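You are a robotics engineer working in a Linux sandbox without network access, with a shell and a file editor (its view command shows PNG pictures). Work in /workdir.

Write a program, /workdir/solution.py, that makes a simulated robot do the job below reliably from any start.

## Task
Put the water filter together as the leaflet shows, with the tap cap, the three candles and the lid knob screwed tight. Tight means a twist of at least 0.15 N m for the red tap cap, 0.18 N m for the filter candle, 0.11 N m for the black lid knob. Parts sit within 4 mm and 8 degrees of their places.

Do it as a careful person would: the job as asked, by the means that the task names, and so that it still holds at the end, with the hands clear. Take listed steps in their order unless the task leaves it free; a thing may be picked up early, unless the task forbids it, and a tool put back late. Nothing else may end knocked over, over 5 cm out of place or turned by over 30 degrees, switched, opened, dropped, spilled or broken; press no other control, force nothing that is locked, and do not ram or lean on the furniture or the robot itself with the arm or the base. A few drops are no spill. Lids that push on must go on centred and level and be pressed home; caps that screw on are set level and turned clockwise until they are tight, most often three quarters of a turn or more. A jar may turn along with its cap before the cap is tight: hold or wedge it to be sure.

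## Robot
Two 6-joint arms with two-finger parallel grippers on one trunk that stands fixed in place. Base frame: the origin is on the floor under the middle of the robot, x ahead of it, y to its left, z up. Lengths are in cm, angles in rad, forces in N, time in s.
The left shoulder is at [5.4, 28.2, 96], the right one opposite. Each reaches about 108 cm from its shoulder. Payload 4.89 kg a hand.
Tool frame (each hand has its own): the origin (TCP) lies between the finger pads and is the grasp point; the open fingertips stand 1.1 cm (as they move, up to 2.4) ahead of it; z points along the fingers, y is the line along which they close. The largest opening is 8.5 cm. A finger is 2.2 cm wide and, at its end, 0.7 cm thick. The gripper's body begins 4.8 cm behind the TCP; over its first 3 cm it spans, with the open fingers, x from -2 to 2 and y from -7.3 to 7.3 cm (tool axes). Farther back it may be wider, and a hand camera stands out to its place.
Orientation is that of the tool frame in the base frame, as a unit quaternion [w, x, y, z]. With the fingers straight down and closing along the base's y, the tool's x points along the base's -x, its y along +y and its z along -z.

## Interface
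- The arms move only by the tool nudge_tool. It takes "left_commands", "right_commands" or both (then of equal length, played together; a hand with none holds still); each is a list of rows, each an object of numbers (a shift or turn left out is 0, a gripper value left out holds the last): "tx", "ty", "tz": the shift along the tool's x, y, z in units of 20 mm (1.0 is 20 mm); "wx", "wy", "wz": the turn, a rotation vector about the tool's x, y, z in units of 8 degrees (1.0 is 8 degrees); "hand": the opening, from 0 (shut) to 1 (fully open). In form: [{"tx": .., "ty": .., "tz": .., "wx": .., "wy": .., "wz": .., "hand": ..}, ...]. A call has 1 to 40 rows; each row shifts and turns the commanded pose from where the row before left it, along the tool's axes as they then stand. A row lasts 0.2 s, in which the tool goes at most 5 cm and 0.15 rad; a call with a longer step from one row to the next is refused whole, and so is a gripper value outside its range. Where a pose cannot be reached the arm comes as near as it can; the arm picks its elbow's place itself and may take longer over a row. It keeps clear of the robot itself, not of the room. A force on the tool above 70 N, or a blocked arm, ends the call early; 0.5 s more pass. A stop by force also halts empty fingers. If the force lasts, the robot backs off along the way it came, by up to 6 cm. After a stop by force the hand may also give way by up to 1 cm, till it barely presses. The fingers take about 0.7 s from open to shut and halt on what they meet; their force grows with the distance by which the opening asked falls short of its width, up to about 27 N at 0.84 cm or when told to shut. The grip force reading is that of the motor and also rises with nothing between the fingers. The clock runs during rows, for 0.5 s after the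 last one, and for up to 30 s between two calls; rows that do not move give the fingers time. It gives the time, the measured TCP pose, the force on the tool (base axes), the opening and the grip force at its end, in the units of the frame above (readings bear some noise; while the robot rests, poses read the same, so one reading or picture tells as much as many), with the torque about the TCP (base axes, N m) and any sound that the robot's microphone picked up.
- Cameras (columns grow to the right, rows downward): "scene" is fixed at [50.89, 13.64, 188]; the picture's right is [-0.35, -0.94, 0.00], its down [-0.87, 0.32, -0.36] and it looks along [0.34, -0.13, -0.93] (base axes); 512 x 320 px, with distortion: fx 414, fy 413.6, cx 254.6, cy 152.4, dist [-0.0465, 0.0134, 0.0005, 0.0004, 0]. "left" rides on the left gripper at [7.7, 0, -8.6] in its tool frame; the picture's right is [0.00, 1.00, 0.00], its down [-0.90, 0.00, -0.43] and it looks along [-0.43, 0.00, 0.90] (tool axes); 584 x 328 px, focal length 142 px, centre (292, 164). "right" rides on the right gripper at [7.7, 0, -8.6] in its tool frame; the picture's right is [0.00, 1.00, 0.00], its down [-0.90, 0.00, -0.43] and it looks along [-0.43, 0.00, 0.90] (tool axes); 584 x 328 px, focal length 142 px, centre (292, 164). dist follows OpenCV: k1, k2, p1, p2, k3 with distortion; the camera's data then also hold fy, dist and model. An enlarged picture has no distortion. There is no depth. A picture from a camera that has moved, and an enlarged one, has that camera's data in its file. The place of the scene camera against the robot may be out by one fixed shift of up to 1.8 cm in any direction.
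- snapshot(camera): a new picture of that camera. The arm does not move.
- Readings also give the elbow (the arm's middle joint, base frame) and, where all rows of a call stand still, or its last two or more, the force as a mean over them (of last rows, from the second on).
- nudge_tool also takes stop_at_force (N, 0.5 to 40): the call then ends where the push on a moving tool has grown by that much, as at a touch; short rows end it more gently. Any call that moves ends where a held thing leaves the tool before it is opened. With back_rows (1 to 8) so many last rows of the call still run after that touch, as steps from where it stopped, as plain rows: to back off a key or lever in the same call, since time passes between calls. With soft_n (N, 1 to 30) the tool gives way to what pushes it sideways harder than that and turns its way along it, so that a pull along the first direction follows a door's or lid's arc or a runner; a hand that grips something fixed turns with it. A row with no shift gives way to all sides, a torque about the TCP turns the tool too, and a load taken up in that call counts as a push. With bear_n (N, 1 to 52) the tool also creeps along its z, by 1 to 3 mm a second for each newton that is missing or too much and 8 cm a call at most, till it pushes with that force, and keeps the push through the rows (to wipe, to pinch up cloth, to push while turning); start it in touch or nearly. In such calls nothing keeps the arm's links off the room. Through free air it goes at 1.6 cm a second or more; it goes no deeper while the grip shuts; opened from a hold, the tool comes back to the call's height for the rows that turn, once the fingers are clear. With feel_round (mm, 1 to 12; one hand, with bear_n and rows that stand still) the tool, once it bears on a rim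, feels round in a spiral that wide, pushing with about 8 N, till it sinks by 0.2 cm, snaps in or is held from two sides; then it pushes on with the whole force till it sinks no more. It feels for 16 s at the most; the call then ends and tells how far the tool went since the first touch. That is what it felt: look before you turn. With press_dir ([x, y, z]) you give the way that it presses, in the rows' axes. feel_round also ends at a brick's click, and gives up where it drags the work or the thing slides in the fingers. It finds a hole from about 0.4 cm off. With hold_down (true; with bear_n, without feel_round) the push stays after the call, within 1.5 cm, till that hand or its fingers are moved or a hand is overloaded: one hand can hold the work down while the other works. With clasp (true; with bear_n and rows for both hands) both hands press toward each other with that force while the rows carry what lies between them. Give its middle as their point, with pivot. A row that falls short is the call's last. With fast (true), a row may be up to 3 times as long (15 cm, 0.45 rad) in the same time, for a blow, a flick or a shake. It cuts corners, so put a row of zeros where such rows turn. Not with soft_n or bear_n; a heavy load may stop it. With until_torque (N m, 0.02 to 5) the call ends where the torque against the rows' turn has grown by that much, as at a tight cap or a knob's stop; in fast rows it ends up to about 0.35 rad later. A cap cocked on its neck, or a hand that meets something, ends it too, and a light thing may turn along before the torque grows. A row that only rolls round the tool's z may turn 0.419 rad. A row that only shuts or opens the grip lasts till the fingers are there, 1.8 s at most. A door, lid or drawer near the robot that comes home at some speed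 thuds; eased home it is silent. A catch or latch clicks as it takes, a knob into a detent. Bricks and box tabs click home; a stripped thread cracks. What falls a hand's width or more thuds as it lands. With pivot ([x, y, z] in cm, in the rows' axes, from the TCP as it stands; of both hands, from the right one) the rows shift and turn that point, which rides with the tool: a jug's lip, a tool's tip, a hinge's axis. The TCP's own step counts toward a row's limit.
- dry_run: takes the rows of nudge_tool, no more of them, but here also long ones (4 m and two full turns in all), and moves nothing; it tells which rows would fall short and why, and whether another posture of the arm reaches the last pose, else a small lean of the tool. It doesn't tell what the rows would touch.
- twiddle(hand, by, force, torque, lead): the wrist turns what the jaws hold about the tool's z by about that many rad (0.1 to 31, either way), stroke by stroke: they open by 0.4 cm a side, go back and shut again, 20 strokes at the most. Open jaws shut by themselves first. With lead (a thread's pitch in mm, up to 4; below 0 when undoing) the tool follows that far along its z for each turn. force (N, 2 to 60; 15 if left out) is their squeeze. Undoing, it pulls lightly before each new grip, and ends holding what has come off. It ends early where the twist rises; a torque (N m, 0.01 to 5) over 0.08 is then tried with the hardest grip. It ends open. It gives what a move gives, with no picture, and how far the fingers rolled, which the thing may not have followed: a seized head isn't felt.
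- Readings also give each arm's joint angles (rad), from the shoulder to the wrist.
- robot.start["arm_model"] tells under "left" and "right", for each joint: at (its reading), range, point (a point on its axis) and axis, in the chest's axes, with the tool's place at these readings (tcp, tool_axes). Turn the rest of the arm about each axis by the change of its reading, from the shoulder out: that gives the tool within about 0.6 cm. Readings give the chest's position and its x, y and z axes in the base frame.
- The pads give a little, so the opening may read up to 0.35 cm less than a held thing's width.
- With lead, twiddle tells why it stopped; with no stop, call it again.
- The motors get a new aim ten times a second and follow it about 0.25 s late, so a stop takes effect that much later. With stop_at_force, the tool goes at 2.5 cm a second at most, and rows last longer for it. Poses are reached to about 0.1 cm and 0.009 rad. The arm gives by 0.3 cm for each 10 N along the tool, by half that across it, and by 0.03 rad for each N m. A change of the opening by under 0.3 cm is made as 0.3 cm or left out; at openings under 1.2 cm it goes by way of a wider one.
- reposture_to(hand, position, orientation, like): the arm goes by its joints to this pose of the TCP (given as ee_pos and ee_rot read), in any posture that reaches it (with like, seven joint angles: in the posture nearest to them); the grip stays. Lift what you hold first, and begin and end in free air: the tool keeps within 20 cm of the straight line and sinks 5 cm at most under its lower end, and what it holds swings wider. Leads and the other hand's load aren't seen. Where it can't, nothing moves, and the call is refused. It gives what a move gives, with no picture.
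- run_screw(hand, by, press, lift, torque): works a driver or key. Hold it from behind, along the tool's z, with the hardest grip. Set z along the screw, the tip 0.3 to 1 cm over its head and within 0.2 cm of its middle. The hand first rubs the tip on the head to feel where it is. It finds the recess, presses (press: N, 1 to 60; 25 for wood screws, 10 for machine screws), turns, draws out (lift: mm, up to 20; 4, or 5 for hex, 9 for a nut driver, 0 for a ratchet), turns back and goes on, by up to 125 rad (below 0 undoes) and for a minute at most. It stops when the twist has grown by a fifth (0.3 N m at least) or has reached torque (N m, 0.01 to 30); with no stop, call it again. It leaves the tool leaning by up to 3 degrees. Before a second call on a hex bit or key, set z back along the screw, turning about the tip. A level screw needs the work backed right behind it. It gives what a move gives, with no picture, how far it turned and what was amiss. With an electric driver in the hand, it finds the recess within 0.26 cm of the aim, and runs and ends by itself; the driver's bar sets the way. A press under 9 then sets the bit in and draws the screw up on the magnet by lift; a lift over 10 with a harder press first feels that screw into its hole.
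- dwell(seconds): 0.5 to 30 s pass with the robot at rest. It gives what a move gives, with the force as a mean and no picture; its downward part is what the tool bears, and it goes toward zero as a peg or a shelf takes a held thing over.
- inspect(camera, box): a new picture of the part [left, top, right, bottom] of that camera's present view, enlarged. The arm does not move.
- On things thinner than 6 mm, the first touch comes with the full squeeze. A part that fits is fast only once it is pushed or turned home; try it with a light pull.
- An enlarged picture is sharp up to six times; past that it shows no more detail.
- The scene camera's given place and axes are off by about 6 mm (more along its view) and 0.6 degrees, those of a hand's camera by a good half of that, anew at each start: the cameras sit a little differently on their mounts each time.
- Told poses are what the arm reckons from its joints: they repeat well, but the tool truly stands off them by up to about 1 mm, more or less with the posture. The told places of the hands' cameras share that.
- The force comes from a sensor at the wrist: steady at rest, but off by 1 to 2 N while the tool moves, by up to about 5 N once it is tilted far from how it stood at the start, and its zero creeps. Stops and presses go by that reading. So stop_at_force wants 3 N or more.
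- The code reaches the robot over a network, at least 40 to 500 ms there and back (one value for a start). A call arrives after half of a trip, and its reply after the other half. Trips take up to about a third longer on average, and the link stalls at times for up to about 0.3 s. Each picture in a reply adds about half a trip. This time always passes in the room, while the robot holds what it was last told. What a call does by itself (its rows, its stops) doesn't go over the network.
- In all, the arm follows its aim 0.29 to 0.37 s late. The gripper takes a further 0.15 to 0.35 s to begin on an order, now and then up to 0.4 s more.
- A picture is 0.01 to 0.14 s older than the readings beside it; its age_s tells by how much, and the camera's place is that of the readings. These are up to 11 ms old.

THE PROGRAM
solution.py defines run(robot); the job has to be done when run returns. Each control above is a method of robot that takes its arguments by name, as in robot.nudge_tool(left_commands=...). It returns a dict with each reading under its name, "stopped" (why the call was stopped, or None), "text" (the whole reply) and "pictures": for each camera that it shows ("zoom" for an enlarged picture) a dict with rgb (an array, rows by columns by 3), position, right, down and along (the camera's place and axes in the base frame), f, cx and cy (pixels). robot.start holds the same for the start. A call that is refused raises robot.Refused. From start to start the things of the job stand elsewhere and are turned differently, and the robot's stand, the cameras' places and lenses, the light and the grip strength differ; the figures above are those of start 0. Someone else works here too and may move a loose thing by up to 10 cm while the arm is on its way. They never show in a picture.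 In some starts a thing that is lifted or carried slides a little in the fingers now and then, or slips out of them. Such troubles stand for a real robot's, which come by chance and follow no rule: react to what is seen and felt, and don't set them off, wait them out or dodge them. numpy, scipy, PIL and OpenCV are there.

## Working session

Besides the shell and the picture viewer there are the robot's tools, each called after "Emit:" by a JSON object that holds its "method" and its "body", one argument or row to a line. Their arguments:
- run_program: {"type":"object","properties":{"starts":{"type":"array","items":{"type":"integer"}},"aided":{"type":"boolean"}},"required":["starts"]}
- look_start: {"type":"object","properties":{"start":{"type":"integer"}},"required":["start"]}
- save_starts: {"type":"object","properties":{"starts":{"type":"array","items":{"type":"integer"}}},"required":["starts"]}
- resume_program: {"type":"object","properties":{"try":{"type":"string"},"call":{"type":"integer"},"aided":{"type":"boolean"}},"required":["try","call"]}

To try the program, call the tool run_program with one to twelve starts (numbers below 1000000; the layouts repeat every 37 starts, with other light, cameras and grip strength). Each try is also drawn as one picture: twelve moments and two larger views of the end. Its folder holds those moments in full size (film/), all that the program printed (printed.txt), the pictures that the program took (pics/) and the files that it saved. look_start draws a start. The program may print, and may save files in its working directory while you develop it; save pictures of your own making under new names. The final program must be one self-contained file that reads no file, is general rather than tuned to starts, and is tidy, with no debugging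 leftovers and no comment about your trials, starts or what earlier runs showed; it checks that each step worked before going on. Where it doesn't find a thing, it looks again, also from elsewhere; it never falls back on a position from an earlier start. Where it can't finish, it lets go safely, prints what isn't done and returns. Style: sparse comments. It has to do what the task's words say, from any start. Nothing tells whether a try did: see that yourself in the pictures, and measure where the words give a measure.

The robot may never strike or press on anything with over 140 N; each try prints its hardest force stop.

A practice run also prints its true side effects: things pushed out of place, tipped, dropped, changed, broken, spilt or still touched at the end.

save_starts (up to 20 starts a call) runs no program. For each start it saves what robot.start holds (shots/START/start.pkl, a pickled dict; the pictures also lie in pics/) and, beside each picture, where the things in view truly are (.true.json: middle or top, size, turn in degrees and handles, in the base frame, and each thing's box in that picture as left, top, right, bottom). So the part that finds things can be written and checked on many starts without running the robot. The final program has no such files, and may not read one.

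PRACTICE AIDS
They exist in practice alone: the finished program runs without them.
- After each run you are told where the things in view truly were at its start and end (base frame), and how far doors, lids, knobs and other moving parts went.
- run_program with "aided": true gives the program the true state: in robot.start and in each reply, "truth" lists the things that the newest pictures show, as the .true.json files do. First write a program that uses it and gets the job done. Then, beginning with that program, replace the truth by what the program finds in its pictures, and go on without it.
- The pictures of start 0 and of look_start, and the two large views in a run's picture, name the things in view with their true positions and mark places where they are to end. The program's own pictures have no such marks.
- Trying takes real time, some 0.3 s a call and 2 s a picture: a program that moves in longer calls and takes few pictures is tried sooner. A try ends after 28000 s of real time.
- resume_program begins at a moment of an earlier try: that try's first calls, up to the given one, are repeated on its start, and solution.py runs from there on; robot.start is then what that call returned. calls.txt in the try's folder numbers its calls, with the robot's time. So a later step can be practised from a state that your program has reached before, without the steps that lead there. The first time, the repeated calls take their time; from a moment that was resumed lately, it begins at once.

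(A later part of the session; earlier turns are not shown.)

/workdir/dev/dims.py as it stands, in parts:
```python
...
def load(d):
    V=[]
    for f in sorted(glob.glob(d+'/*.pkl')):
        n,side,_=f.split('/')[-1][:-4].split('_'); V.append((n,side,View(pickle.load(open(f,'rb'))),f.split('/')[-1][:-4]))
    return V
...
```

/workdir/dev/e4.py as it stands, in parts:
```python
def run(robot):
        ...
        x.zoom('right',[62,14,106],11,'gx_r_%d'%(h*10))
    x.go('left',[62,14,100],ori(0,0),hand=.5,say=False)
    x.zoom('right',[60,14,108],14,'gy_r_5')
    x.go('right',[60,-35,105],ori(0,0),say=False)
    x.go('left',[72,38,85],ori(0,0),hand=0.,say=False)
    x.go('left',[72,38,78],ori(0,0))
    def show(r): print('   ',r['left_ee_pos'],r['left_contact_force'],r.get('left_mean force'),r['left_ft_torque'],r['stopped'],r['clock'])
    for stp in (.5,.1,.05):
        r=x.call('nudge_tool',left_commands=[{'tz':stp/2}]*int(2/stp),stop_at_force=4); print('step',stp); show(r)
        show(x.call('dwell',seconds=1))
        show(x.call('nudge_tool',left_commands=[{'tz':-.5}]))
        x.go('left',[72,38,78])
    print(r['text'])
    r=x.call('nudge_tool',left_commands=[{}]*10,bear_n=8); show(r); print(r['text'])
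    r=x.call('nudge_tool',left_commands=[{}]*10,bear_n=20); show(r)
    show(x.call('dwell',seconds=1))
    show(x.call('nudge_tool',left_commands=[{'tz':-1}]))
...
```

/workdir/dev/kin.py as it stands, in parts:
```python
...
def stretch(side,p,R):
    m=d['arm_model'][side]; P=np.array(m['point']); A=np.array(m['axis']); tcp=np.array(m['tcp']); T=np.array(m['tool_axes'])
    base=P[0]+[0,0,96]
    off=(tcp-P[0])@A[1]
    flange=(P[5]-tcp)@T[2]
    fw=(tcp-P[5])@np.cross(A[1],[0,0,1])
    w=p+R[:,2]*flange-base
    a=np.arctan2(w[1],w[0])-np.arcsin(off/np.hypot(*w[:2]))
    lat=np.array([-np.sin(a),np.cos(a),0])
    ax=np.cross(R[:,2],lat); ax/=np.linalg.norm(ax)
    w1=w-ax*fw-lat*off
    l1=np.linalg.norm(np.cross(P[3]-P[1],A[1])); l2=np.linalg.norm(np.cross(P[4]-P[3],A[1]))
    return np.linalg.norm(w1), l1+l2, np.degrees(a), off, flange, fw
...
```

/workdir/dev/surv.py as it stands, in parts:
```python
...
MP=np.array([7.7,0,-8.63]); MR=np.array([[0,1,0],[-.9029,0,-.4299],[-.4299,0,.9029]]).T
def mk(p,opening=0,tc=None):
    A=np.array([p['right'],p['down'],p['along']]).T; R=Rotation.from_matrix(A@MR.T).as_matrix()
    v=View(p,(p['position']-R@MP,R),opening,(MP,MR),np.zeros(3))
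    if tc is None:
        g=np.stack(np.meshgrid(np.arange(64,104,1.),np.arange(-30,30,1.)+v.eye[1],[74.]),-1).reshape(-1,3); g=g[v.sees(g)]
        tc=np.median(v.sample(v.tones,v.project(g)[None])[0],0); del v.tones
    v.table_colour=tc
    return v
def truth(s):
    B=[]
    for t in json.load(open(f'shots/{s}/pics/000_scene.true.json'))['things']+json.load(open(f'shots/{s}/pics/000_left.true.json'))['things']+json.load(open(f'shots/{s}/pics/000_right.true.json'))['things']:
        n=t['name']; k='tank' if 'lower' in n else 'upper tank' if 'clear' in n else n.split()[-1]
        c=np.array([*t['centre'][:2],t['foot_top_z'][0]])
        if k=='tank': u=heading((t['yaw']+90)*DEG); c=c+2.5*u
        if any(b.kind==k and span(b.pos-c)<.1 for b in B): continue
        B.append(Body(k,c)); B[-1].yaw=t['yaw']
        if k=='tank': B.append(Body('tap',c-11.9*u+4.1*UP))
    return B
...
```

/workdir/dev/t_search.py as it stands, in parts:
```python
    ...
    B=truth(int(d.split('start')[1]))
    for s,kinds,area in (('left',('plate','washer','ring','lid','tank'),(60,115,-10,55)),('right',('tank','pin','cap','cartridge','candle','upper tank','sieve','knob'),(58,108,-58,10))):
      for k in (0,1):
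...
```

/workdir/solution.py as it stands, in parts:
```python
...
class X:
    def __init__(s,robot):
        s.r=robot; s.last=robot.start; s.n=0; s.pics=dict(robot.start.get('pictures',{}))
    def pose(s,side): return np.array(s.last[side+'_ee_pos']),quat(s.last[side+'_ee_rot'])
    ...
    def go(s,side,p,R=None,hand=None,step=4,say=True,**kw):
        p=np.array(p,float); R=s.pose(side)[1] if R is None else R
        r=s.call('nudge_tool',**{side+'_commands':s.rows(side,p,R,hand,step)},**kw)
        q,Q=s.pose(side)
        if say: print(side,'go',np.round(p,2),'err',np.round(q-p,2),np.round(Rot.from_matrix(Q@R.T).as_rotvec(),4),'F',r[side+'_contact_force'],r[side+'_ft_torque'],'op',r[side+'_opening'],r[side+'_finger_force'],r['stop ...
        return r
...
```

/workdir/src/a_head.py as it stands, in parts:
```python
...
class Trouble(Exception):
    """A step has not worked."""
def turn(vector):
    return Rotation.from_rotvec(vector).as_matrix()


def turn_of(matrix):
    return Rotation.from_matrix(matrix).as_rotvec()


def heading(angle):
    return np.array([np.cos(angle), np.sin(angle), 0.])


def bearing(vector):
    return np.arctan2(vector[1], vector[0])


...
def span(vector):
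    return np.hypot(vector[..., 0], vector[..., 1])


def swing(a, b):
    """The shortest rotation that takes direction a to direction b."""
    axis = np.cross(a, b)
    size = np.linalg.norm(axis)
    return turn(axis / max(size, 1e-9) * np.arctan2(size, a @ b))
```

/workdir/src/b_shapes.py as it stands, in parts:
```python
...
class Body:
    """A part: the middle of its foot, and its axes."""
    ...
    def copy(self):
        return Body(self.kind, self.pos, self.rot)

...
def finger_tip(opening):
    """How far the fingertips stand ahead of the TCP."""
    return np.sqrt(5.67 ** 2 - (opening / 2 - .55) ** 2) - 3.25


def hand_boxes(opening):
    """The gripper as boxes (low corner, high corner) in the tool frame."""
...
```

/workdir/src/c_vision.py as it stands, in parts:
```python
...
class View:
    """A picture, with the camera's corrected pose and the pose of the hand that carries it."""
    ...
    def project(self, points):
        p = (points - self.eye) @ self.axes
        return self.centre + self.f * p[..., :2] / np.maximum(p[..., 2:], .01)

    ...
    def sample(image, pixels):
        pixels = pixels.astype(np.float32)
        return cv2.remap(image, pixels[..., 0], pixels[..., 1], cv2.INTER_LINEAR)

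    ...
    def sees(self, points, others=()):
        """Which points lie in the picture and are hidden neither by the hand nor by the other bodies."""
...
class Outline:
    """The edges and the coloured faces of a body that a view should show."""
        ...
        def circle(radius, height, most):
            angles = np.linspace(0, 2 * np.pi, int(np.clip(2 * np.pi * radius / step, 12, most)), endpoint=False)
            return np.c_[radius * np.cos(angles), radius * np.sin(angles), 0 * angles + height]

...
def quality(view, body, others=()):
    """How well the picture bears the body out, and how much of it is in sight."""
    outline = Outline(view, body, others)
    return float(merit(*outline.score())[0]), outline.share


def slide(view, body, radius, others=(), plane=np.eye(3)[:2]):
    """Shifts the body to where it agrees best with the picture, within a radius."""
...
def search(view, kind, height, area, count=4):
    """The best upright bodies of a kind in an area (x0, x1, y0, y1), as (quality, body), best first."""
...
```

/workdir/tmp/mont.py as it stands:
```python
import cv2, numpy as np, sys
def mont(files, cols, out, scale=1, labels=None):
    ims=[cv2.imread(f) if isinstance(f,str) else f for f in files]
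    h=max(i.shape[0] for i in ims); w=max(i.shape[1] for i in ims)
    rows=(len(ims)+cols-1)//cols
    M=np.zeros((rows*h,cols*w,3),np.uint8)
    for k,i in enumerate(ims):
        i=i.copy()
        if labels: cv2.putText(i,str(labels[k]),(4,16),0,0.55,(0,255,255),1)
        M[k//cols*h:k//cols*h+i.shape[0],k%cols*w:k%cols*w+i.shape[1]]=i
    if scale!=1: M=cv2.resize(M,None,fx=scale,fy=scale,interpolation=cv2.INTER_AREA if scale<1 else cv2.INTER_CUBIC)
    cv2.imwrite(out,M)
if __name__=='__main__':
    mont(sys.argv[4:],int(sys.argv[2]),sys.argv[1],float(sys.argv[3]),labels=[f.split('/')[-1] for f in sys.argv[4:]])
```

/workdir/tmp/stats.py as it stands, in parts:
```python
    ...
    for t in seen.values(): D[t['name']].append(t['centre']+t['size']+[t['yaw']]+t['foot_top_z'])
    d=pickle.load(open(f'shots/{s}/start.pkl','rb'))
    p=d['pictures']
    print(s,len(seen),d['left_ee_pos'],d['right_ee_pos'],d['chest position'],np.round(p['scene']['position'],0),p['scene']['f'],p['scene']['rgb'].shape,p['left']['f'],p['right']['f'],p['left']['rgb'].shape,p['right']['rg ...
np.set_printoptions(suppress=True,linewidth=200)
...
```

```bash
cd /workdir; cat > dev/t_stud.py <<'E'
from surv import *
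np.set_printoptions(precision=3,suppress=True,linewidth=200)
T=truth(14); b=[b for b in T if b.kind=='plate'][0]; print(b.yaw)
V=[mk(pickle.load(open(f,'rb')),8.5,np.array([-.03,-.28,4.8])) for f in sorted(glob.glob('runs/006_start14/plate_l_*.pkl'))]
calibrate(V,b,(MP,MR))
for k in range(3):
    s=Body('stud',b.pos+4.2*heading((b.yaw+90+120*k)*DEG)+1.3*UP); slide(V[4],s,1.2,[b]); fit(V,s,[b],slack=(3,3,1,1e-4,1e-4,1e-4)); d=s.pos-b.pos
    print(span(d),bearing(d)/DEG,d[2],[round(quality(v,s,[b])[0],2) for v in V])
T=[t for t in T if t.kind in('tap','tank')]
import pickle
o=[]
for s in range(20):
    d=pickle.load(open(f'shots/{s}/start.pkl','rb'))
    for c in ('left','right'):
        q=d[c+'_ee_rot']; M=Rotation.from_quat(q[1:]+q[:1]).as_matrix(); p=d['pictures'][c]; o.append(np.r_[M.T@(p['position']-np.array(d[c+'_ee_pos'])),M.T@p['along']])
print(np.mean(o,0).round(4),np.std(o,0))
E
python3 dev/t_stud.py
cat > src/d_arm.py <<'E'
# ---------------------------------------------------------------- moving

CAMERA = np.array([7.7, 0, -8.63]), turn([0, -.4445, 0]) @ turn([0, 0, np.pi / 2])
FULL_OPENING = 8.5


def tool_axes(yaw, tilt):
    """Fingers down, leaning by tilt toward the direction yaw; they close across that direction."""
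    return turn(yaw * UP) @ turn([0, -tilt, 0]) @ np.diag([-1., 1, -1])


def yaw_of(rot):
    return np.arctan2(-rot[0, 1], rot[1, 1])


def blend(a, b, shares):
    """Poses between two others; the hand never turns by way of facing backward."""
    yaws = yaw_of(a[1]), yaw_of(b[1])
    rests = turn(-yaws[0] * UP) @ a[1], turn(-yaws[1] * UP) @ b[1]
    lean = turn_of(rests[1] @ rests[0].T)
    return [(a[0] + s * (b[0] - a[0]), turn((yaws[0] + s * (yaws[1] - yaws[0])) * UP) @ turn(s * lean) @ rests[0])
            for s in shares]


def raised(pose, height):
    return pose[0] + height * UP, pose[1]


def hand_points(opening):
    """Points over the gripper's surface, closer together on the fingers."""
    points = []
    for i, (low, high) in enumerate(hand_boxes(opening)):
        pitch = .6 if i in (0, 1, 4, 5) else 1.6 if i != 10 else 4
        grid = np.stack(np.meshgrid(*(np.linspace(a, b, int((b - a) / pitch) + 2) for a, b in zip(low, high))), -1)
        grid = grid.reshape(-1, 3)
        points.append(grid[((grid == low) | (grid == high)).any(1)])
    return np.vstack(points)


class Arm:
    def __init__(self, robot, side):
        self.robot, self.side = robot, side
        self.reply = robot.start
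        self.aim = self.reading()
        self.aim_known = True
        self.offset = np.zeros(3)
        self.asked = FULL_OPENING
        self.mount = CAMERA
        self.table_colour = None
        self.table = TABLE
        self.load = None
        picture = robot.start['pictures'][side]
        self.lens = picture['f'], np.array([picture['cx'], picture['cy']]), np.array(picture['rgb'].shape[1::-1])
        model = robot.start['arm_model'][side]
        points, across, tcp = np.array(model['point']), np.array(model['axis'][1]), np.array(model['tcp'])
        self.shoulder = points[0] + robot.start['chest position']
        self.inset = (tcp - points[0]) @ across
        self.wrist = (tcp - points[5]) @ model['tool_axes'][2], np.linalg.norm(np.cross(tcp - points[5], model['tool_axes'][2]))
        self.length = sum(np.linalg.norm(np.cross(points[b] - points[a], across)) for a, b in ((1, 3), (3, 4)))

    def told(self, name):
        return np.array(self.reply[f'{self.side}_{name}'], float)

    def reading(self):
        return self.told('ee_pos'), Rotation.from_quat(np.roll(self.told('ee_rot'), -1)).as_matrix()

    @property
    def pose(self):
        pos, rot = self.reading()
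        return pos + self.offset, rot

    @property
    def opening(self):
        return float(self.told('opening'))

    def facing(self, point):
        """The direction in which the arm stretches to reach a point."""
        way = point - self.shoulder
        return bearing(way) - np.arcsin(self.inset / span(way))

    def spare_reach(self, pose):
        """How much farther the elbow could stretch at this pose."""
        pos, rot = pose
        wrist = pos - self.wrist[0] * rot[:, 2]
        across = heading(self.facing(wrist) + np.pi / 2)
        link = np.cross(rot[:, 2], across)
        joint = wrist - self.wrist[1] * link / np.linalg.norm(link) - self.inset * across
        return self.length - np.linalg.norm(joint - self.shoulder)

    def send(self, rows, **options):
        self.reply = self.robot.nudge_tool(**{f'{self.side}_commands': rows}, **options)
        return self.reply['stopped']

    def follow(self, poses, opening=None, **options):
        """Runs through the poses, one a row. Returns why it stopped early, if it did."""
        if opening is not None:
            self.asked = opening
        for first in range(0, len(poses), 40):
            rows, (pos, rot) = [], self.aim
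            for target, axes in poses[first:first + 40]:
                target = target - self.offset
                step = np.r_[rot.T @ (target - pos) / 2, turn_of(rot.T @ axes) / (8 * DEG), self.asked / FULL_OPENING]
                rows.append(dict(zip(('tx', 'ty', 'tz', 'wx', 'wy', 'wz', 'hand'), map(float, step))))
                pos, rot = target, axes
            stopped = self.send(rows, **options)
            if stopped or 'bear_n' in options or 'soft_n' in options:
                self.aim, self.aim_known = self.reading(), False
                if stopped:
                    return stopped
            else:
                trust = .25 if self.aim_known else 1
                self.aim, self.aim_known = blend((pos, rot), self.reading(), [trust])[0], True
        return None

    def move(self, *poses, opening=None, step=3., **options):
        """Goes through the poses, easing in and out; step is the most cm a row."""
        path = [(self.aim[0] + self.offset, self.aim[1]), *poses]
        rows = [max(np.linalg.norm(b[0] - a[0]) / step, 1e-6,
                    (abs(yaw_of(b[1]) - yaw_of(a[1])) + abs(b[1][2, 0] - a[1][2, 0]) * 1.5 + abs(b[1][2, 1] - a[1][2, 1])) / .13)
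                for a, b in zip(path, path[1:])]
        ends = np.r_[0, np.cumsum(rows)]
        count = int(np.ceil(ends[-1])) + (0 if 'stop_at_force' in options else 3)
        pace = np.ones(count) if 'stop_at_force' in options else np.minimum(np.minimum(
            np.arange(1, count + 1) / 2, np.arange(count, 0, -1) / 4), 1)
        marks = np.cumsum(pace) / pace.sum() * ends[-1]
        legs = np.clip(np.searchsorted(ends, marks - 1e-9) - 1, 0, len(rows) - 1)
        return self.follow([blend(path[i], path[i + 1], [(m - ends[i]) / rows[i]])[0] for i, m in zip(legs, marks)],
                           opening, **options)

    def grip(self, opening):
        self.asked = opening
        self.send([{'hand': opening / FULL_OPENING}])
        return self.opening

    def rest(self, seconds=1):
        """The mean force on the tool while it stands still."""
        self.reply = self.robot.dwell(seconds=seconds)
        return self.told('mean force')

    def picture(self, box):
        shot = self.robot.inspect(camera=self.side, box=[int(b) for b in box])['pictures']['zoom']
        rot = Rotation.from_matrix(np.c_[shot['right'], shot['down'], shot['along']] @ CAMERA[1].T).as_matrix()
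        tool = np.array(shot['position']) - rot @ CAMERA[0], rot
        self.offset = np.clip(tool[0] - self.reading()[0], -.25, .25)
        return View(shot, tool, self.opening, self.mount, self.table_colour)

    def look(self, *bodies, margin=1.):
        """An enlarged picture that holds these bodies."""
        f, centre, size = self.lens
        pos, rot = self.pose
        points = np.vstack([b.world(heading(a) * (b.shape.radius + margin) + z * UP)[None] for b in bodies
                            for a in np.arange(12) * np.pi / 6 for z in (-margin / 2, b.shape.height + margin / 2)])
        points = ((points - pos) @ rot - self.mount[0]) @ self.mount[1]
        pixels = np.clip(centre + f * points[:, :2] / np.maximum(points[:, 2:], .5), 0, size)
        low, high = pixels.min(0), pixels.max(0)
        half = size / 2 * np.clip(((high - low) / size).max(), 1 / 6, 1)
        middle = np.clip((low + high) / 2, half, size - half)
        return self.picture(np.r_[middle - half, middle + half])

    def hold(self, body, pose=None):
        pos, rot = pose or self.pose
        self.load = Body(body.kind, (body.pos - pos) @ rot, rot.T @ body.rot)

    def held(self, pose=None):
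        """The held part as it stands with the hand at a pose."""
        pos, rot = pose or self.pose
        return Body(self.load.kind, pos + rot @ self.load.pos, rot @ self.load.rot)

    def pose_for(self, place, near):
        """The pose, much like near, in which the held part stands upright with its foot at place."""
        rot = swing(near @ self.load.rot[:, 2], UP) @ near
        return place - rot @ self.load.pos, rot


E
cat > src/e_job.py <<'E'
# ---------------------------------------------------------------- the job

class Grip:
    """How a part is held: the width, the radius at which that lies, and how low the fingertips come."""

    def __init__(self, width, tips, gap=1.8, radius=0., floor=None):
        self.width, self.tips, self.gap, self.radius, self.floor = width, tips, gap, radius, floor

    def pose(self, foot, yaw, tilt, side=0):
        rot = tool_axes(yaw, tilt)
        back = .5 * min(1, tilt / (25 * DEG))
        height = self.tips if self.floor is None else max(self.tips, self.floor + (1.1 - back) * np.sin(tilt))
        point = foot + height * UP + side * self.radius * rot[:, 1]
        return point - rot @ [back, 0, finger_tip(self.width)], rot


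GRIPS = {
    'pin': Grip(1.2, 2.1),
    'cap': Grip(3.1, 1.0),
    'cartridge': Grip(4.5, 4.4),
    'plate': Grip(.5, 1.5, gap=1.2, radius=6.84, floor=1.45),
    'washer': Grip(3.2, -.05, gap=1.2),
    'candle': Grip(3.6, 4.2),
    'ring': Grip(.73, .2, radius=7.53, floor=.15),
    'upper tank': Grip(.3, 7.3, radius=7.35),
    'sieve': Grip(1.6, .5, floor=.48),
    'lid': Grip(2.6, 1.7, floor=1.7),
    'knob': Grip(3.2, .5, floor=.3),
}
SEARCH_ORDER = ('tank', 'plate', 'sieve', 'ring', 'upper tank', 'lid', 'cartridge', 'cap', 'pin', 'candle', 'knob', 'washer')
LEAST_QUALITY = {'tank': .42, 'plate': .7, 'sieve': .5, 'ring': .5, 'upper tank': .3, 'lid': .45, 'cartridge': .5, 'cap': .4,
                 'pin': .3, 'candle': .38, 'knob': .42, 'washer': .42, 'tap': .35, 'stud': .35}
RACK_HEIGHT = 1.3
TAP_RADIUS, TAP_FOOT = 11.92, 4.1
STUD_RADIUS, PLATE_FLOOR = 4.2, 1.3
LOOSE = (.3, .3, .3, .05, .05, 1e-4)


class Job:
    def __init__(self, robot):
        self.robot = robot
        self.left, self.right = Arm(robot, 'left'), Arm(robot, 'right')
        self.active = None
        self.loose, self.built = [], []
        self.wanted = {kind: 3 if kind in ('candle', 'washer') else 1 for kind in SEARCH_ORDER}
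        self.tank = self.tap = None
        self.studs = []

    # ---- the room

    def bodies(self, *without):
        return [b for b in self.built + self.loose if b not in without]

    def clearance(self, pose, points, bodies):
        """The room between the hand and the bodies, at this pose and straight above it."""
        points = points @ pose[1].T + pose[0]
        room = 3.
        for body in bodies:
            near = (span(points - body.pos) < body.shape.radius + 3) & (points[:, 2] < body.top + 3)
            if near.any():
                room = min(room, body.distance(points[near]).min())
        return room

    def travel(self, arm, goal, opening=None, margin=1.5):
        """Takes the hand and its load to a pose, by the lowest way that passes over everything."""
        self.use(arm)
        start = arm.pose
        points = np.vstack([hand_points(arm.opening), hand_points(opening or arm.opening)])[::2]
        if arm.load:
            rims = [heading(a) * r + z * UP for a in np.arange(24) * np.pi / 12 for z in (0, arm.load.shape.height)
                    for r in (arm.load.shape.radius, arm.load.shape.radius / 2)]
            points = np.vstack([points, arm.load.world(np.array(rims))])
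        count = int(span(goal[0] - start[0]) / 1.5 + abs(yaw_of(goal[1]) - yaw_of(start[1])) / .12) + 3
        poses, lifts = blend(start, goal, np.linspace(0, 1, count)), np.zeros(count)
        for i, (pos, rot) in enumerate(poses):
            p = points @ rot.T + pos
            floor = np.full(len(p), arm.table)
            for body in self.bodies():
                floor[span(p - body.middle) < body.shape.radius + margin] = np.maximum(
                    floor[span(p - body.middle) < body.shape.radius + margin], body.top)
            lifts[i] = max(0, (floor + margin - p[:, 2]).max())
        for i in range(count):
            for j in range(i + 2, count):
                lifts[i:j + 1] = np.maximum(lifts[i:j + 1], np.linspace(lifts[i], lifts[j], j + 1 - i))
        path = [raised(pose, lift) for pose, lift in zip(poses, lifts)] + [goal]
        if opening is not None and lifts[0] > .5:
            arm.move(path[0])
        stopped = arm.move(*path, opening=opening, step=2.2 if arm.load else 3.5)
        if stopped:
            raise Trouble(stopped)

    def use(self, arm):
        """Gives one arm the room: the other draws back."""
        other, self.active = self.active, arm
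        if other is not None and other is not arm:
            self.park(other)
            self.active = arm

    def park(self, arm):
        self.active = arm
        self.travel(arm, (np.array([52, .85 * arm.shoulder[1], TABLE + 34]), tool_axes(0, 0)))

    def arm_for(self, body):
        return self.left if body.pos[1] > self.tank.pos[1] + 11 else self.right

    # ---- finding

    def missing(self):
        have = [b.kind for b in self.bodies()]
        return [kind for kind in SEARCH_ORDER for _ in range(self.wanted[kind] - have.count(kind))]

    def survey(self, arm, x, y, yaw=0.):
        """Looks down from high up and adds the missing parts that show."""
        self.travel(arm, (np.array([x, y, TABLE + 38]), tool_axes(yaw, 12 * DEG)), opening=None if arm.load else 0.)
        near, far = arm.picture([142, 0, 442, 168]), arm.picture([188, 75, 396, 192])
        if arm.table_colour is None:
            spots = np.stack(np.meshgrid(np.arange(-8, 20), np.arange(-25, 15) * np.sign(y), 0), -1).reshape(-1, 3)
            spots = spots + [x, y, TABLE]
            arm.table_colour = np.median(near.sample(near.tones, near.project(spots[near.sees(spots)])[None])[0], 0)
            return self.survey(arm, x, y, yaw)
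        area = (x - 22, x + 44, y - 38, y + 34)
        for kind in dict.fromkeys(self.missing()):
            height = arm.table + RACK_HEIGHT * (kind == 'washer')
            found = [(value, body, view) for view in (near, far) for value, body in search(view, kind, height, area, 6)]
            for value, body, view in sorted(found, key=lambda f: -f[0]):
                others = self.bodies()
                apart = all(span(body.pos - b.pos) > body.shape.radius + b.shape.radius - 1 for b in others if b.kind != 'tap')
                if kind in self.missing() and value > LEAST_QUALITY[kind] and apart and quality(view, body, others)[1] > .4:
                    self.loose.append(body)
        return near

    def find_all(self):
        for x, y, yaw in ((72, -24, 0), (74, 24, 0), (82, -40, .5), (84, 38, -.3), (78, -8, -.5), (78, 8, .5)):
            if not self.missing():
                return
            self.survey(self.left if y > 0 else self.right, x, y, yaw)
        if self.missing():
            raise Trouble('cannot find: ' + ', '.join(self.missing()))

    def viewpoint(self, arm, body, distance, swivel=0., tilt=None):
        """A pose from which the camera has the body in the free part of its picture."""
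        for lean in ([tilt] if tilt is not None else []) + list(np.arange(0, 46, 5) * DEG):
            rot = tool_axes(arm.facing(body.pos) + swivel, lean)
            way = rot @ [-np.sin(.2), 0, np.cos(.2)]
            pose = body.middle - distance * way - rot @ CAMERA[0], rot
            pose = raised(pose, max(0, body.top + 6 - pose[0][2]))
            if arm.spare_reach(pose) > 1.5:
                break
        return pose

    def calibrate(self, arm, body):
        """Finds how the camera really sits, from views of one part with the hand turned and tilted."""
        for _ in range(3):
            views = []
            for distance, swivel, tilt in ((24, -1.1, 10), (21, 0, 35), (24, 1.1, 10), (21, 0, 0)):
                self.travel(arm, self.viewpoint(arm, body, distance, swivel, tilt * DEG), opening=FULL_OPENING)
                views.append(arm.look(body, margin=2))
            guess = slide(views[-1], body.copy(), 2)
            mount = calibrate(views, guess, CAMERA)
            if min(quality(view, guess, self.bodies(body))[0] for view in views) > LEAST_QUALITY[body.kind]:
                arm.mount, arm.table, body.pos = mount, guess.pos[2], guess.pos
                return
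            body = self.find_again(body)
        raise Trouble(f'cannot calibrate the {arm.side} camera')

    def find_again(self, body):
        self.loose.remove(body)
        self.find_all()
        return self.part(body.kind)

    def part(self, kind):
        return min((b for b in self.loose if b.kind == kind), key=lambda b: b.pos[0])

    def measure(self, arm, body, radius=1., slack=FLAT):
        """Fits the body to a new picture. Returns whether it is there."""
        view = arm.look(body, margin=radius + .6)
        others = self.bodies(body) + ([arm.held(view.tool)] if arm.load else [])
        guess = fit([view], slide(view, body.copy(), radius, others), others, slack)
        value, share = quality(view, guess, others)
        self.note('measure', view, guess, others, value, share, guess.pos - body.pos)
        if value < LEAST_QUALITY[body.kind] or share < .2:
            return False
        body.pos, body.rot = guess.pos, guess.rot
        return True

    def note(self, *args):
        pass

    def find_tap(self, arm):
        self.travel(arm, self.viewpoint(arm, self.tank, 30, tilt=10 * DEG))
        view = arm.look(self.tank, margin=6)
        fit([view], slide(view, self.tank, 1.5))
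        taps = [Body('tap', self.tank.pos + TAP_RADIUS * heading(a) + TAP_FOOT * UP) for a in np.arange(100, 260, 1.5) * DEG]
        self.tap = max(taps, key=lambda tap: quality(view, tap, [self.tank])[0])
        self.built.append(self.tap)
        self.travel(arm, self.viewpoint(arm, self.tap, 17))
        if not self.measure(arm, self.tap):
            raise Trouble('cannot find the tap')

    def find_studs(self, view, plate):
        def studs(angle):
            return [Body('stud', plate.world(STUD_RADIUS * heading(angle + k * 120 * DEG) + PLATE_FLOOR * UP), plate.rot)
                    for k in range(3)]
        found = max(map(studs, np.arange(0, 120, 2) * DEG), key=lambda three: sum(quality(view, s, [plate])[0] for s in three))
        return [fit([view], stud, [plate], reach=.2) for stud in found]

    # ---- taking

    def plan(self, arm, body, place, rise, yaw_change=None, stroke=0.):
        """The hand's turn and tilt for taking the body and for setting it down at place: (yaw, yaw there, tilt, side)."""
        grip = GRIPS[body.kind]
        others = self.bodies(body)
        opened, shut = hand_points(grip.width + grip.gap), hand_points(grip.width + .9)
        turns = np.arange(-120, 121, 10) * DEG

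        def cost(foot, yaw, tilt, side, points, lift):
            pose = grip.pose(foot, yaw, tilt, side)
            spare = min(arm.spare_reach(pose), arm.spare_reach(raised(pose, lift)))
            if spare < .7:
                return np.inf
            room = self.clearance(pose, points, others)
            world = points @ pose[1].T + pose[0]
            beyond = (world[:, 0] - .3 * (world[:, 2] - TABLE)).max() - max(100, foot[0] + body.shape.radius + 2)
            low = world[points[:, 2] < -4, 2].min() - TABLE
            return (3 * max(0, 1.2 - room) + 30 * max(0, .3 - room) + .3 * max(0, 3 - spare) + max(0, beyond)
                    + 3 * max(0, 2.5 - low) + .3 * (yaw - arm.facing(foot)) ** 2)

        best = (np.inf,)
        for tilt in np.arange(0, 46, 5) * DEG:
            if 3 * tilt > best[0]:
                break
            for side in (-1, 1) if grip.radius else (0,):
                yaws = arm.facing(body.pos) + turns if body.kind != 'washer' else self.rack + np.arange(-10, 11, 5) * DEG
                takes = [cost(body.pos, yaw, tilt, side, opened, 5) for yaw in yaws]
                if yaw_change is not None:
                    for take, yaw in zip(takes, yaws):
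                        best = min(best, (take + cost(place, yaw + yaw_change, tilt, side, shut, rise) + 3 * tilt,
                                          yaw, yaw + yaw_change, tilt, side))
                    continue
                there = arm.facing(place) + turns
                puts = np.array([cost(place, yaw, tilt, side, shut, 0) for yaw in there])
                over = np.array([arm.spare_reach(raised(grip.pose(place, yaw, tilt, side), rise)) < .7 for yaw in there])
                n = int(round(stroke / (10 * DEG)))
                puts = [puts[k - n:k + 1].mean() + puts[k - n:k + 1].max() if k >= n and not over[k] else np.inf
                        for k in range(len(puts))]
                best = min(best, (min(takes) + min(puts) / 2 + 3 * tilt, yaws[np.argmin(takes)], there[np.argmin(puts)], tilt, side))
        if not np.isfinite(best[0]):
            raise Trouble(f'cannot reach the {body.kind}')
        self.note('plan', body.kind, best)
        return best[1:]

    def take(self, arm, body, yaw, tilt, side):
        grip = GRIPS[body.kind]
        rise = body.shape.height - grip.tips + 2.5
        self.travel(arm, raised(grip.pose(body.pos, yaw, tilt, side), rise), opening=grip.width + grip.gap)
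        if not self.measure(arm, body, 1.5):
            raise Trouble(f'the {body.kind} is not where it was')
        pose = grip.pose(body.pos, yaw, tilt, side)
        arm.move(raised(pose, rise - 1))
        if arm.move(pose, step=.5, stop_at_force=4):
            raise Trouble(f'the fingers met something on the way to the {body.kind}')
        if not self.measure(arm, body, .4):
            raise Trouble(f'the {body.kind} is not between the fingers')
        self.note('grasp error', (grip.pose(body.pos, yaw, tilt, side)[0] - arm.pose[0]) @ pose[1], arm.rest())
        width = arm.grip(0)
        self.note('width', width, arm.told('finger_force'), arm.rest())
        if not -.45 < width - grip.width < .25:
            raise Trouble(f'the fingers did not close on the {body.kind}')
        arm.hold(body)
        arm.load.pos[1] = -side * grip.radius
        self.loose.remove(body)
        arm.move(raised(pose, 1.5), step=.6)
        self.note('lifted', arm.rest(), arm.opening)
        self.check_load(arm)

    def check_load(self, arm):
        """Measures how the part sits in the fingers."""
        view = arm.look(arm.held(), margin=1.2)
        body, axes = arm.held(view.tool), view.tool[1]
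        others = self.bodies()
        big = body.shape.radius > 5
        slide(view, body, .6, others, axes.T[[0, 2]])
        fit([view], body, others, (.4, .3 if big else .03, .4, .1 if big else .01, .1, 1e-4), axes, reach=.6 if big else .3)
        value, share = quality(view, body, others)
        before = arm.load
        arm.hold(body, view.tool)
        self.note('load', view, body, others, value, share, arm.load.pos - before.pos, turn_of(swing(before.rot[:, 2], arm.load.rot[:, 2])) / DEG)

    def release(self, arm, gap=.9):
        body = arm.held()
        arm.grip(arm.opening + gap)
        arm.load = None
        return body

    def prepare(self):
        self.park(self.left)
        self.find_all()
        self.calibrate(self.left, self.part('plate'))
        self.calibrate(self.right, self.part('sieve'))
        self.tank = self.part('tank')
        self.loose.remove(self.tank)
        self.built.append(self.tank)
        washers = sorted((b.pos for b in self.loose if b.kind == 'washer'), key=lambda p: p[0])
        self.rack = bearing(washers[-1] - washers[0])
        self.find_tap(self.right)


E
cat > dev/hooks.py <<'E'
import pickle, os, time
np.set_printoptions(precision=2, suppress=True, linewidth=200)
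class Spy:
    def __init__(s, robot): s._r=robot; s.n=0; s.start=robot.start; s.Refused=robot.Refused; s.truth=robot.start.get('truth'); s.t=0
    def __getattr__(s, name):
        f=getattr(s._r,name)
        def g(**kw):
            r=f(**kw); s.n+=1; s.t=r.get('clock',s.t)
            if r.get('truth'): s.truth=r['truth']
            extra=[l for l in r['text'].split('\n') if not l.startswith(('left','right','chest','clock','taken','truth')) and 'times;' not in l and 'as much as was asked' not in l]
            if extra: print('   [%d %s]'%(s.n,name),' | '.join(extra)[:330])
            return r
        return g
def _note(self,what,*a):
    n=self.robot.n
    if a and isinstance(a[0],View):
        v,b,others=a[:3]; im=(255*(v.rgb[...,::-1]/255.)**.8).astype('u1').copy()
        for p in Outline(v,b,others).pixels: cv2.circle(im,(int(p[0]*16),int(p[1]*16)),12,(255,0,255),-1,cv2.LINE_AA,4)
        cv2.imwrite('v%03d_%s_%s.jpg'%(n,what,b.kind.replace(' ','')),im)
        pickle.dump((dict(rgb=v.rgb,f=v.f,cx=v.centre[0]+.5,cy=v.centre[1]+.5),v.tool,v.opening,((v.eye-v.tool[0])@v.tool[1],v.tool[1].T@v.axes),v.table_colour,[(o.kind,o.pos,o.rot) for o in [b]+list(others)]),open('v%03d.pkl'%n,'wb'))
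        a=(b.kind,b.pos,'lean %.1f'%(b.lean/DEG))+a[3:]
    def f(x): return '%.2f'%x if isinstance(x,float) else '('+' '.join(map(f,x))+')' if isinstance(x,tuple) else str(x)
    print(n,what,*map(f,a))
Job.note=_note
def save(job,name):
    def pack(o):
        if isinstance(o,Body):
            if not hasattr(o,'uid'): o.uid=np.random.randint(1<<30)
            return {'#':o.uid,**{k:pack(v) for k,v in o.__dict__.items() if k not in('shape','uid')}}
        if isinstance(o,Arm): return {'@':o.side}
        if isinstance(o,list): return [pack(x) for x in o]
        if isinstance(o,dict): return {k:pack(x) for k,x in o.items()}
        return o
    d={k:pack(v) for k,v in job.__dict__.items() if k not in('robot','left','right')}
    arms={a.side:{k:pack(v) for k,v in a.__dict__.items() if k not in('robot','reply')} for a in (job.left,job.right)}
    pickle.dump((d,arms,job.robot.n),open('state_%s.pkl'%name,'wb')); print('== state',name,'call',job.robot.n,'t',job.robot.t)
def restore(robot,path):
    d,arms,n=pickle.load(open(path,'rb')); job=Job.__new__(Job); job.robot=robot; robot.n=n; B={}
    job.left,job.right=Arm.__new__(Arm),Arm.__new__(Arm)
    def un(o):
        if isinstance(o,dict) and '#' in o:
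            if o['#'] not in B:
                B[o['#']]=b=Body(o['kind'],o['pos'],o['rot']); b.__dict__.update({k:un(v) for k,v in o.items() if k!='#'})
            return B[o['#']]
        if isinstance(o,dict) and '@' in o: return getattr(job,o['@'])
        if isinstance(o,list): return [un(x) for x in o]
        if isinstance(o,dict): return {k:un(x) for k,x in o.items()}
        return o
    job.__dict__.update({k:un(v) for k,v in d.items()})
    r=robot.dwell(seconds=.5)
    for s,a in arms.items(): arm=getattr(job,s); arm.__dict__.update({k:un(v) for k,v in a.items()}); arm.robot=robot; arm.reply=r
    return job
def show(job,arm,tag=''):
    b=arm.held().pos if arm.load else arm.pose[0]
    print(job.robot.n,tag,b-[0,0,arm.table],'F',arm.told('contact_force'),'T',arm.told('ft_torque'),'op',arm.opening)
E
cat > dev/x1.py <<'E'
def run(robot):
    robot=Spy(robot); job=Job(robot); job.prepare()
    for a in (job.left,job.right): print(a.side,a.mount[0]-CAMERA[0],turn_of(a.mount[1]@CAMERA[1].T)*100,a.table,a.table_colour,a.wrist,a.length)
    for b in job.bodies(): print(b.kind,b.pos)
    save(job,'prep')
    arm=job.right; pin=job.part('pin'); place=job.tap.pos+.5*UP
    yaw,yaw2,tilt,side=job.plan(arm,pin,place+.5*UP,4)
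    job.take(arm,pin,yaw,tilt,side)
    near=tool_axes(yaw2,tilt)
    job.travel(arm,arm.pose_for(job.tap.pos+(2.9+1.8)*UP,near))
    job.check_load(arm); job.measure(arm,job.tap,.5)
    arm.move(arm.pose_for(job.tap.pos+(2.9+.5)*UP,near)); show(job,arm,'over')
    s=arm.move(arm.pose_for(job.tap.pos+.3*UP,near),step=.25,stop_at_force=4); show(job,arm,s)
    b=job.release(arm); job.travel(arm,raised(arm.pose,4))
    job.measure(arm,b,.1,(.3,.3,2,1e-4,1e-4,1e-4)); job.measure(arm,job.tap,.5)
    arm.grip(0); arm.move((np.r_[job.tap.pos[:2],arm.pose[0][2]],tool_axes(yaw2,0)))
    arm.move(raised(arm.pose,-6),step=.25,stop_at_force=4); show(job,arm,'touch')
    arm.follow([arm.pose]*10,bear_n=20); show(job,arm,'press')
    arm.move(raised(arm.pose,4))
    save(job,'pin')
E
cat > build.sh <<'E'
#!/bin/bash
cd /workdir
if [ -z "$1" ]; then cat src/*.py > solution.py; else cat src/*.py dev/hooks.py "$@" > solution.py; fi
python3 -m py_compile solution.py
E
chmod +x build.sh; ./build.sh dev/x1.py; cat > last.sh <<'E'
#!/bin/bash
cd /workdir; d=$(ls -d runs/* | tail -1); echo $d; tail -${1:-200} $d/printed.txt | cut -c1-260
E
chmod +x last.sh
```

```text
-100.0
4.0049864473019925 -9.664938593544868 1.304100956495148 [0.39, 0.0, 0.65, 0.65, 0.75, 0.77, 0.78]
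4.004481228490307 110.21153909056287 1.301420786297669 [0.22, 0.0, 0.64, 0.71, 0.75, 0.82, 0.73]
4.00044457783158 -129.76395964888803 1.3109200168052126 [0.26, 0.79, 0.81, 0.73, 0.68, 0.87, 0.81]
[ 7.692  0.011 -8.633 -0.43  -0.     0.903] [0.073 0.063 0.026 0.001 0.001 0.   ]
```

Emit:
{"method": "run_program", "body": {
  "starts": [0],
  "aided": true
}}

```text
start 0: the program crashed; ended at 9 s after 5 calls; force stops 0; side effects: none; picture: runs/009_start0/film.png
truly, at the start (base frame, cm): steel lower tank middle [85.5, -2.3, 80.2], turned -93.0 degrees; orange valve pin middle [68.8, -12.5, 75.7], turned -77.0 degrees; mineral cartridge middle [70.5, -31.2, 77.4], turned -113.0 degrees; candle plate middle [93.1, 17.5, 75.6], turned -85.0 degrees; black washer middle [105.7, 37.7, 75.5], turned -69.0 degrees; black washer middle [99.6, 35.4, 75.5], turned -69.0 degrees; black washer middle [93.5, 33.1, 75.5], turned -69.0 degrees; yellow sealing ring middle [73.3, 41.2, 74.4], turned -98.0 degrees; clear upper tank middle [75.5, -43.8, 79.0], turned -91.0 degrees; blue sieve middle [95.6, -20.2, 74.9], turned -90.0 degrees; steel lid middle [70.0, 17.1, 76.1], turned -87.0 degrees; red tap cap middle [66.9, -21.1, 75.5], turned -102.0 degrees; filter candle middle [73.8, -15.4, 77.6], turned -83.0 degrees; filter candle middle [82.9, -22.4, 77.6], turned -122.0 degrees; filter candle middle [75.5, -23.9, 77.6], turned -96.0 degrees; black lid knob middle [80.1, -32.7, 75.2], turned -90.0 degrees
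truly, at the end (base frame, cm): steel lower tank middle [85.5, -2.3, 80.2], turned -93.0 degrees; orange valve pin middle [68.8, -12.5, 75.7], turned -77.0 degrees; mineral cartridge middle [70.5, -31.2, 77.4], turned -113.0 degrees; candle plate middle [93.1, 17.5, 75.6], turned -85.0 degrees; black washer middle [105.7, 37.7, 75.5], turned -69.0 degrees; black washer middle [99.6, 35.4, 75.5], turned -69.0 degrees; black washer middle [93.5, 33.1, 75.5], turned -69.0 degrees; yellow sealing ring middle [73.3, 41.2, 74.4], turned -98.0 degrees; clear upper tank middle [75.5, -43.8, 79.0], turned -91.0 degrees; blue sieve middle [95.6, -20.2, 74.9], turned -90.0 degrees; steel lid middle [70.0, 17.1, 76.1], turned -87.0 degrees; red tap cap middle [66.9, -21.1, 75.5], turned -102.0 degrees; filter candle middle [73.8, -15.4, 77.6], turned -83.0 degrees; filter candle middle [82.9, -22.4, 77.6], turned -122.0 degrees; filter candle middle [75.5, -23.9, 77.6], turned -96.0 degrees; black lid knob middle [80.1, -32.7, 75.2], turned -90.0 degrees
Traceback (most recent call last):
  File "solution.py", line 973, in run
    robot=Spy(robot); job=Job(robot); job.prepare()
                                      ~~~~~~~~~~~^^
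  File "solution.py", line 906, in prepare
    self.find_all()
    ~~~~~~~~~~~~~^^
  File "solution.py", line 745, in find_all
    self.survey(self.left if y > 0 else self.right, x, y, yaw)
    ~~~~~~~~~~~^^^^^^^^^^^^^^^^^^^^^^^^^^^^^^^^^^^^^^^^^^^^^^^
  File "solution.py", line 728, in survey
    arm.table_colour = np.median(near.sample(near.tones, near.project(spots[near.sees(spots)])[None])[0], 0)
                                             ^^^^^^^^^^
  File "solution.py", line 219, in tones
    return tones - (0 if self.table_colour is None else self.table_colour).astype(np.float32)
                   ^^^^^^^^^^^^^^^^^^^^^^^^^^^^^^^^^^^^^^^^^^^^^^^^^^^^^^^^^^^^^^
AttributeError: 'int' object has no attribute 'astype'
```

```bash
cd /workdir; ./last.sh
```

```text
runs/009_start0
Traceback (most recent call last):
  File "solution.py", line 973, in run
    robot=Spy(robot); job=Job(robot); job.prepare()
                                      ~~~~~~~~~~~^^
  File "solution.py", line 906, in prepare
    self.find_all()
    ~~~~~~~~~~~~~^^
  File "solution.py", line 745, in find_all
    self.survey(self.left if y > 0 else self.right, x, y, yaw)
    ~~~~~~~~~~~^^^^^^^^^^^^^^^^^^^^^^^^^^^^^^^^^^^^^^^^^^^^^^^
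  File "solution.py", line 728, in survey
    arm.table_colour = np.median(near.sample(near.tones, near.project(spots[near.sees(spots)])[None])[0], 0)
                                             ^^^^^^^^^^
  File "solution.py", line 219, in tones
    return tones - (0 if self.table_colour is None else self.table_colour).astype(np.float32)
                   ^^^^^^^^^^^^^^^^^^^^^^^^^^^^^^^^^^^^^^^^^^^^^^^^^^^^^^^^^^^^^^
AttributeError: 'int' object has no attribute 'astype'
```

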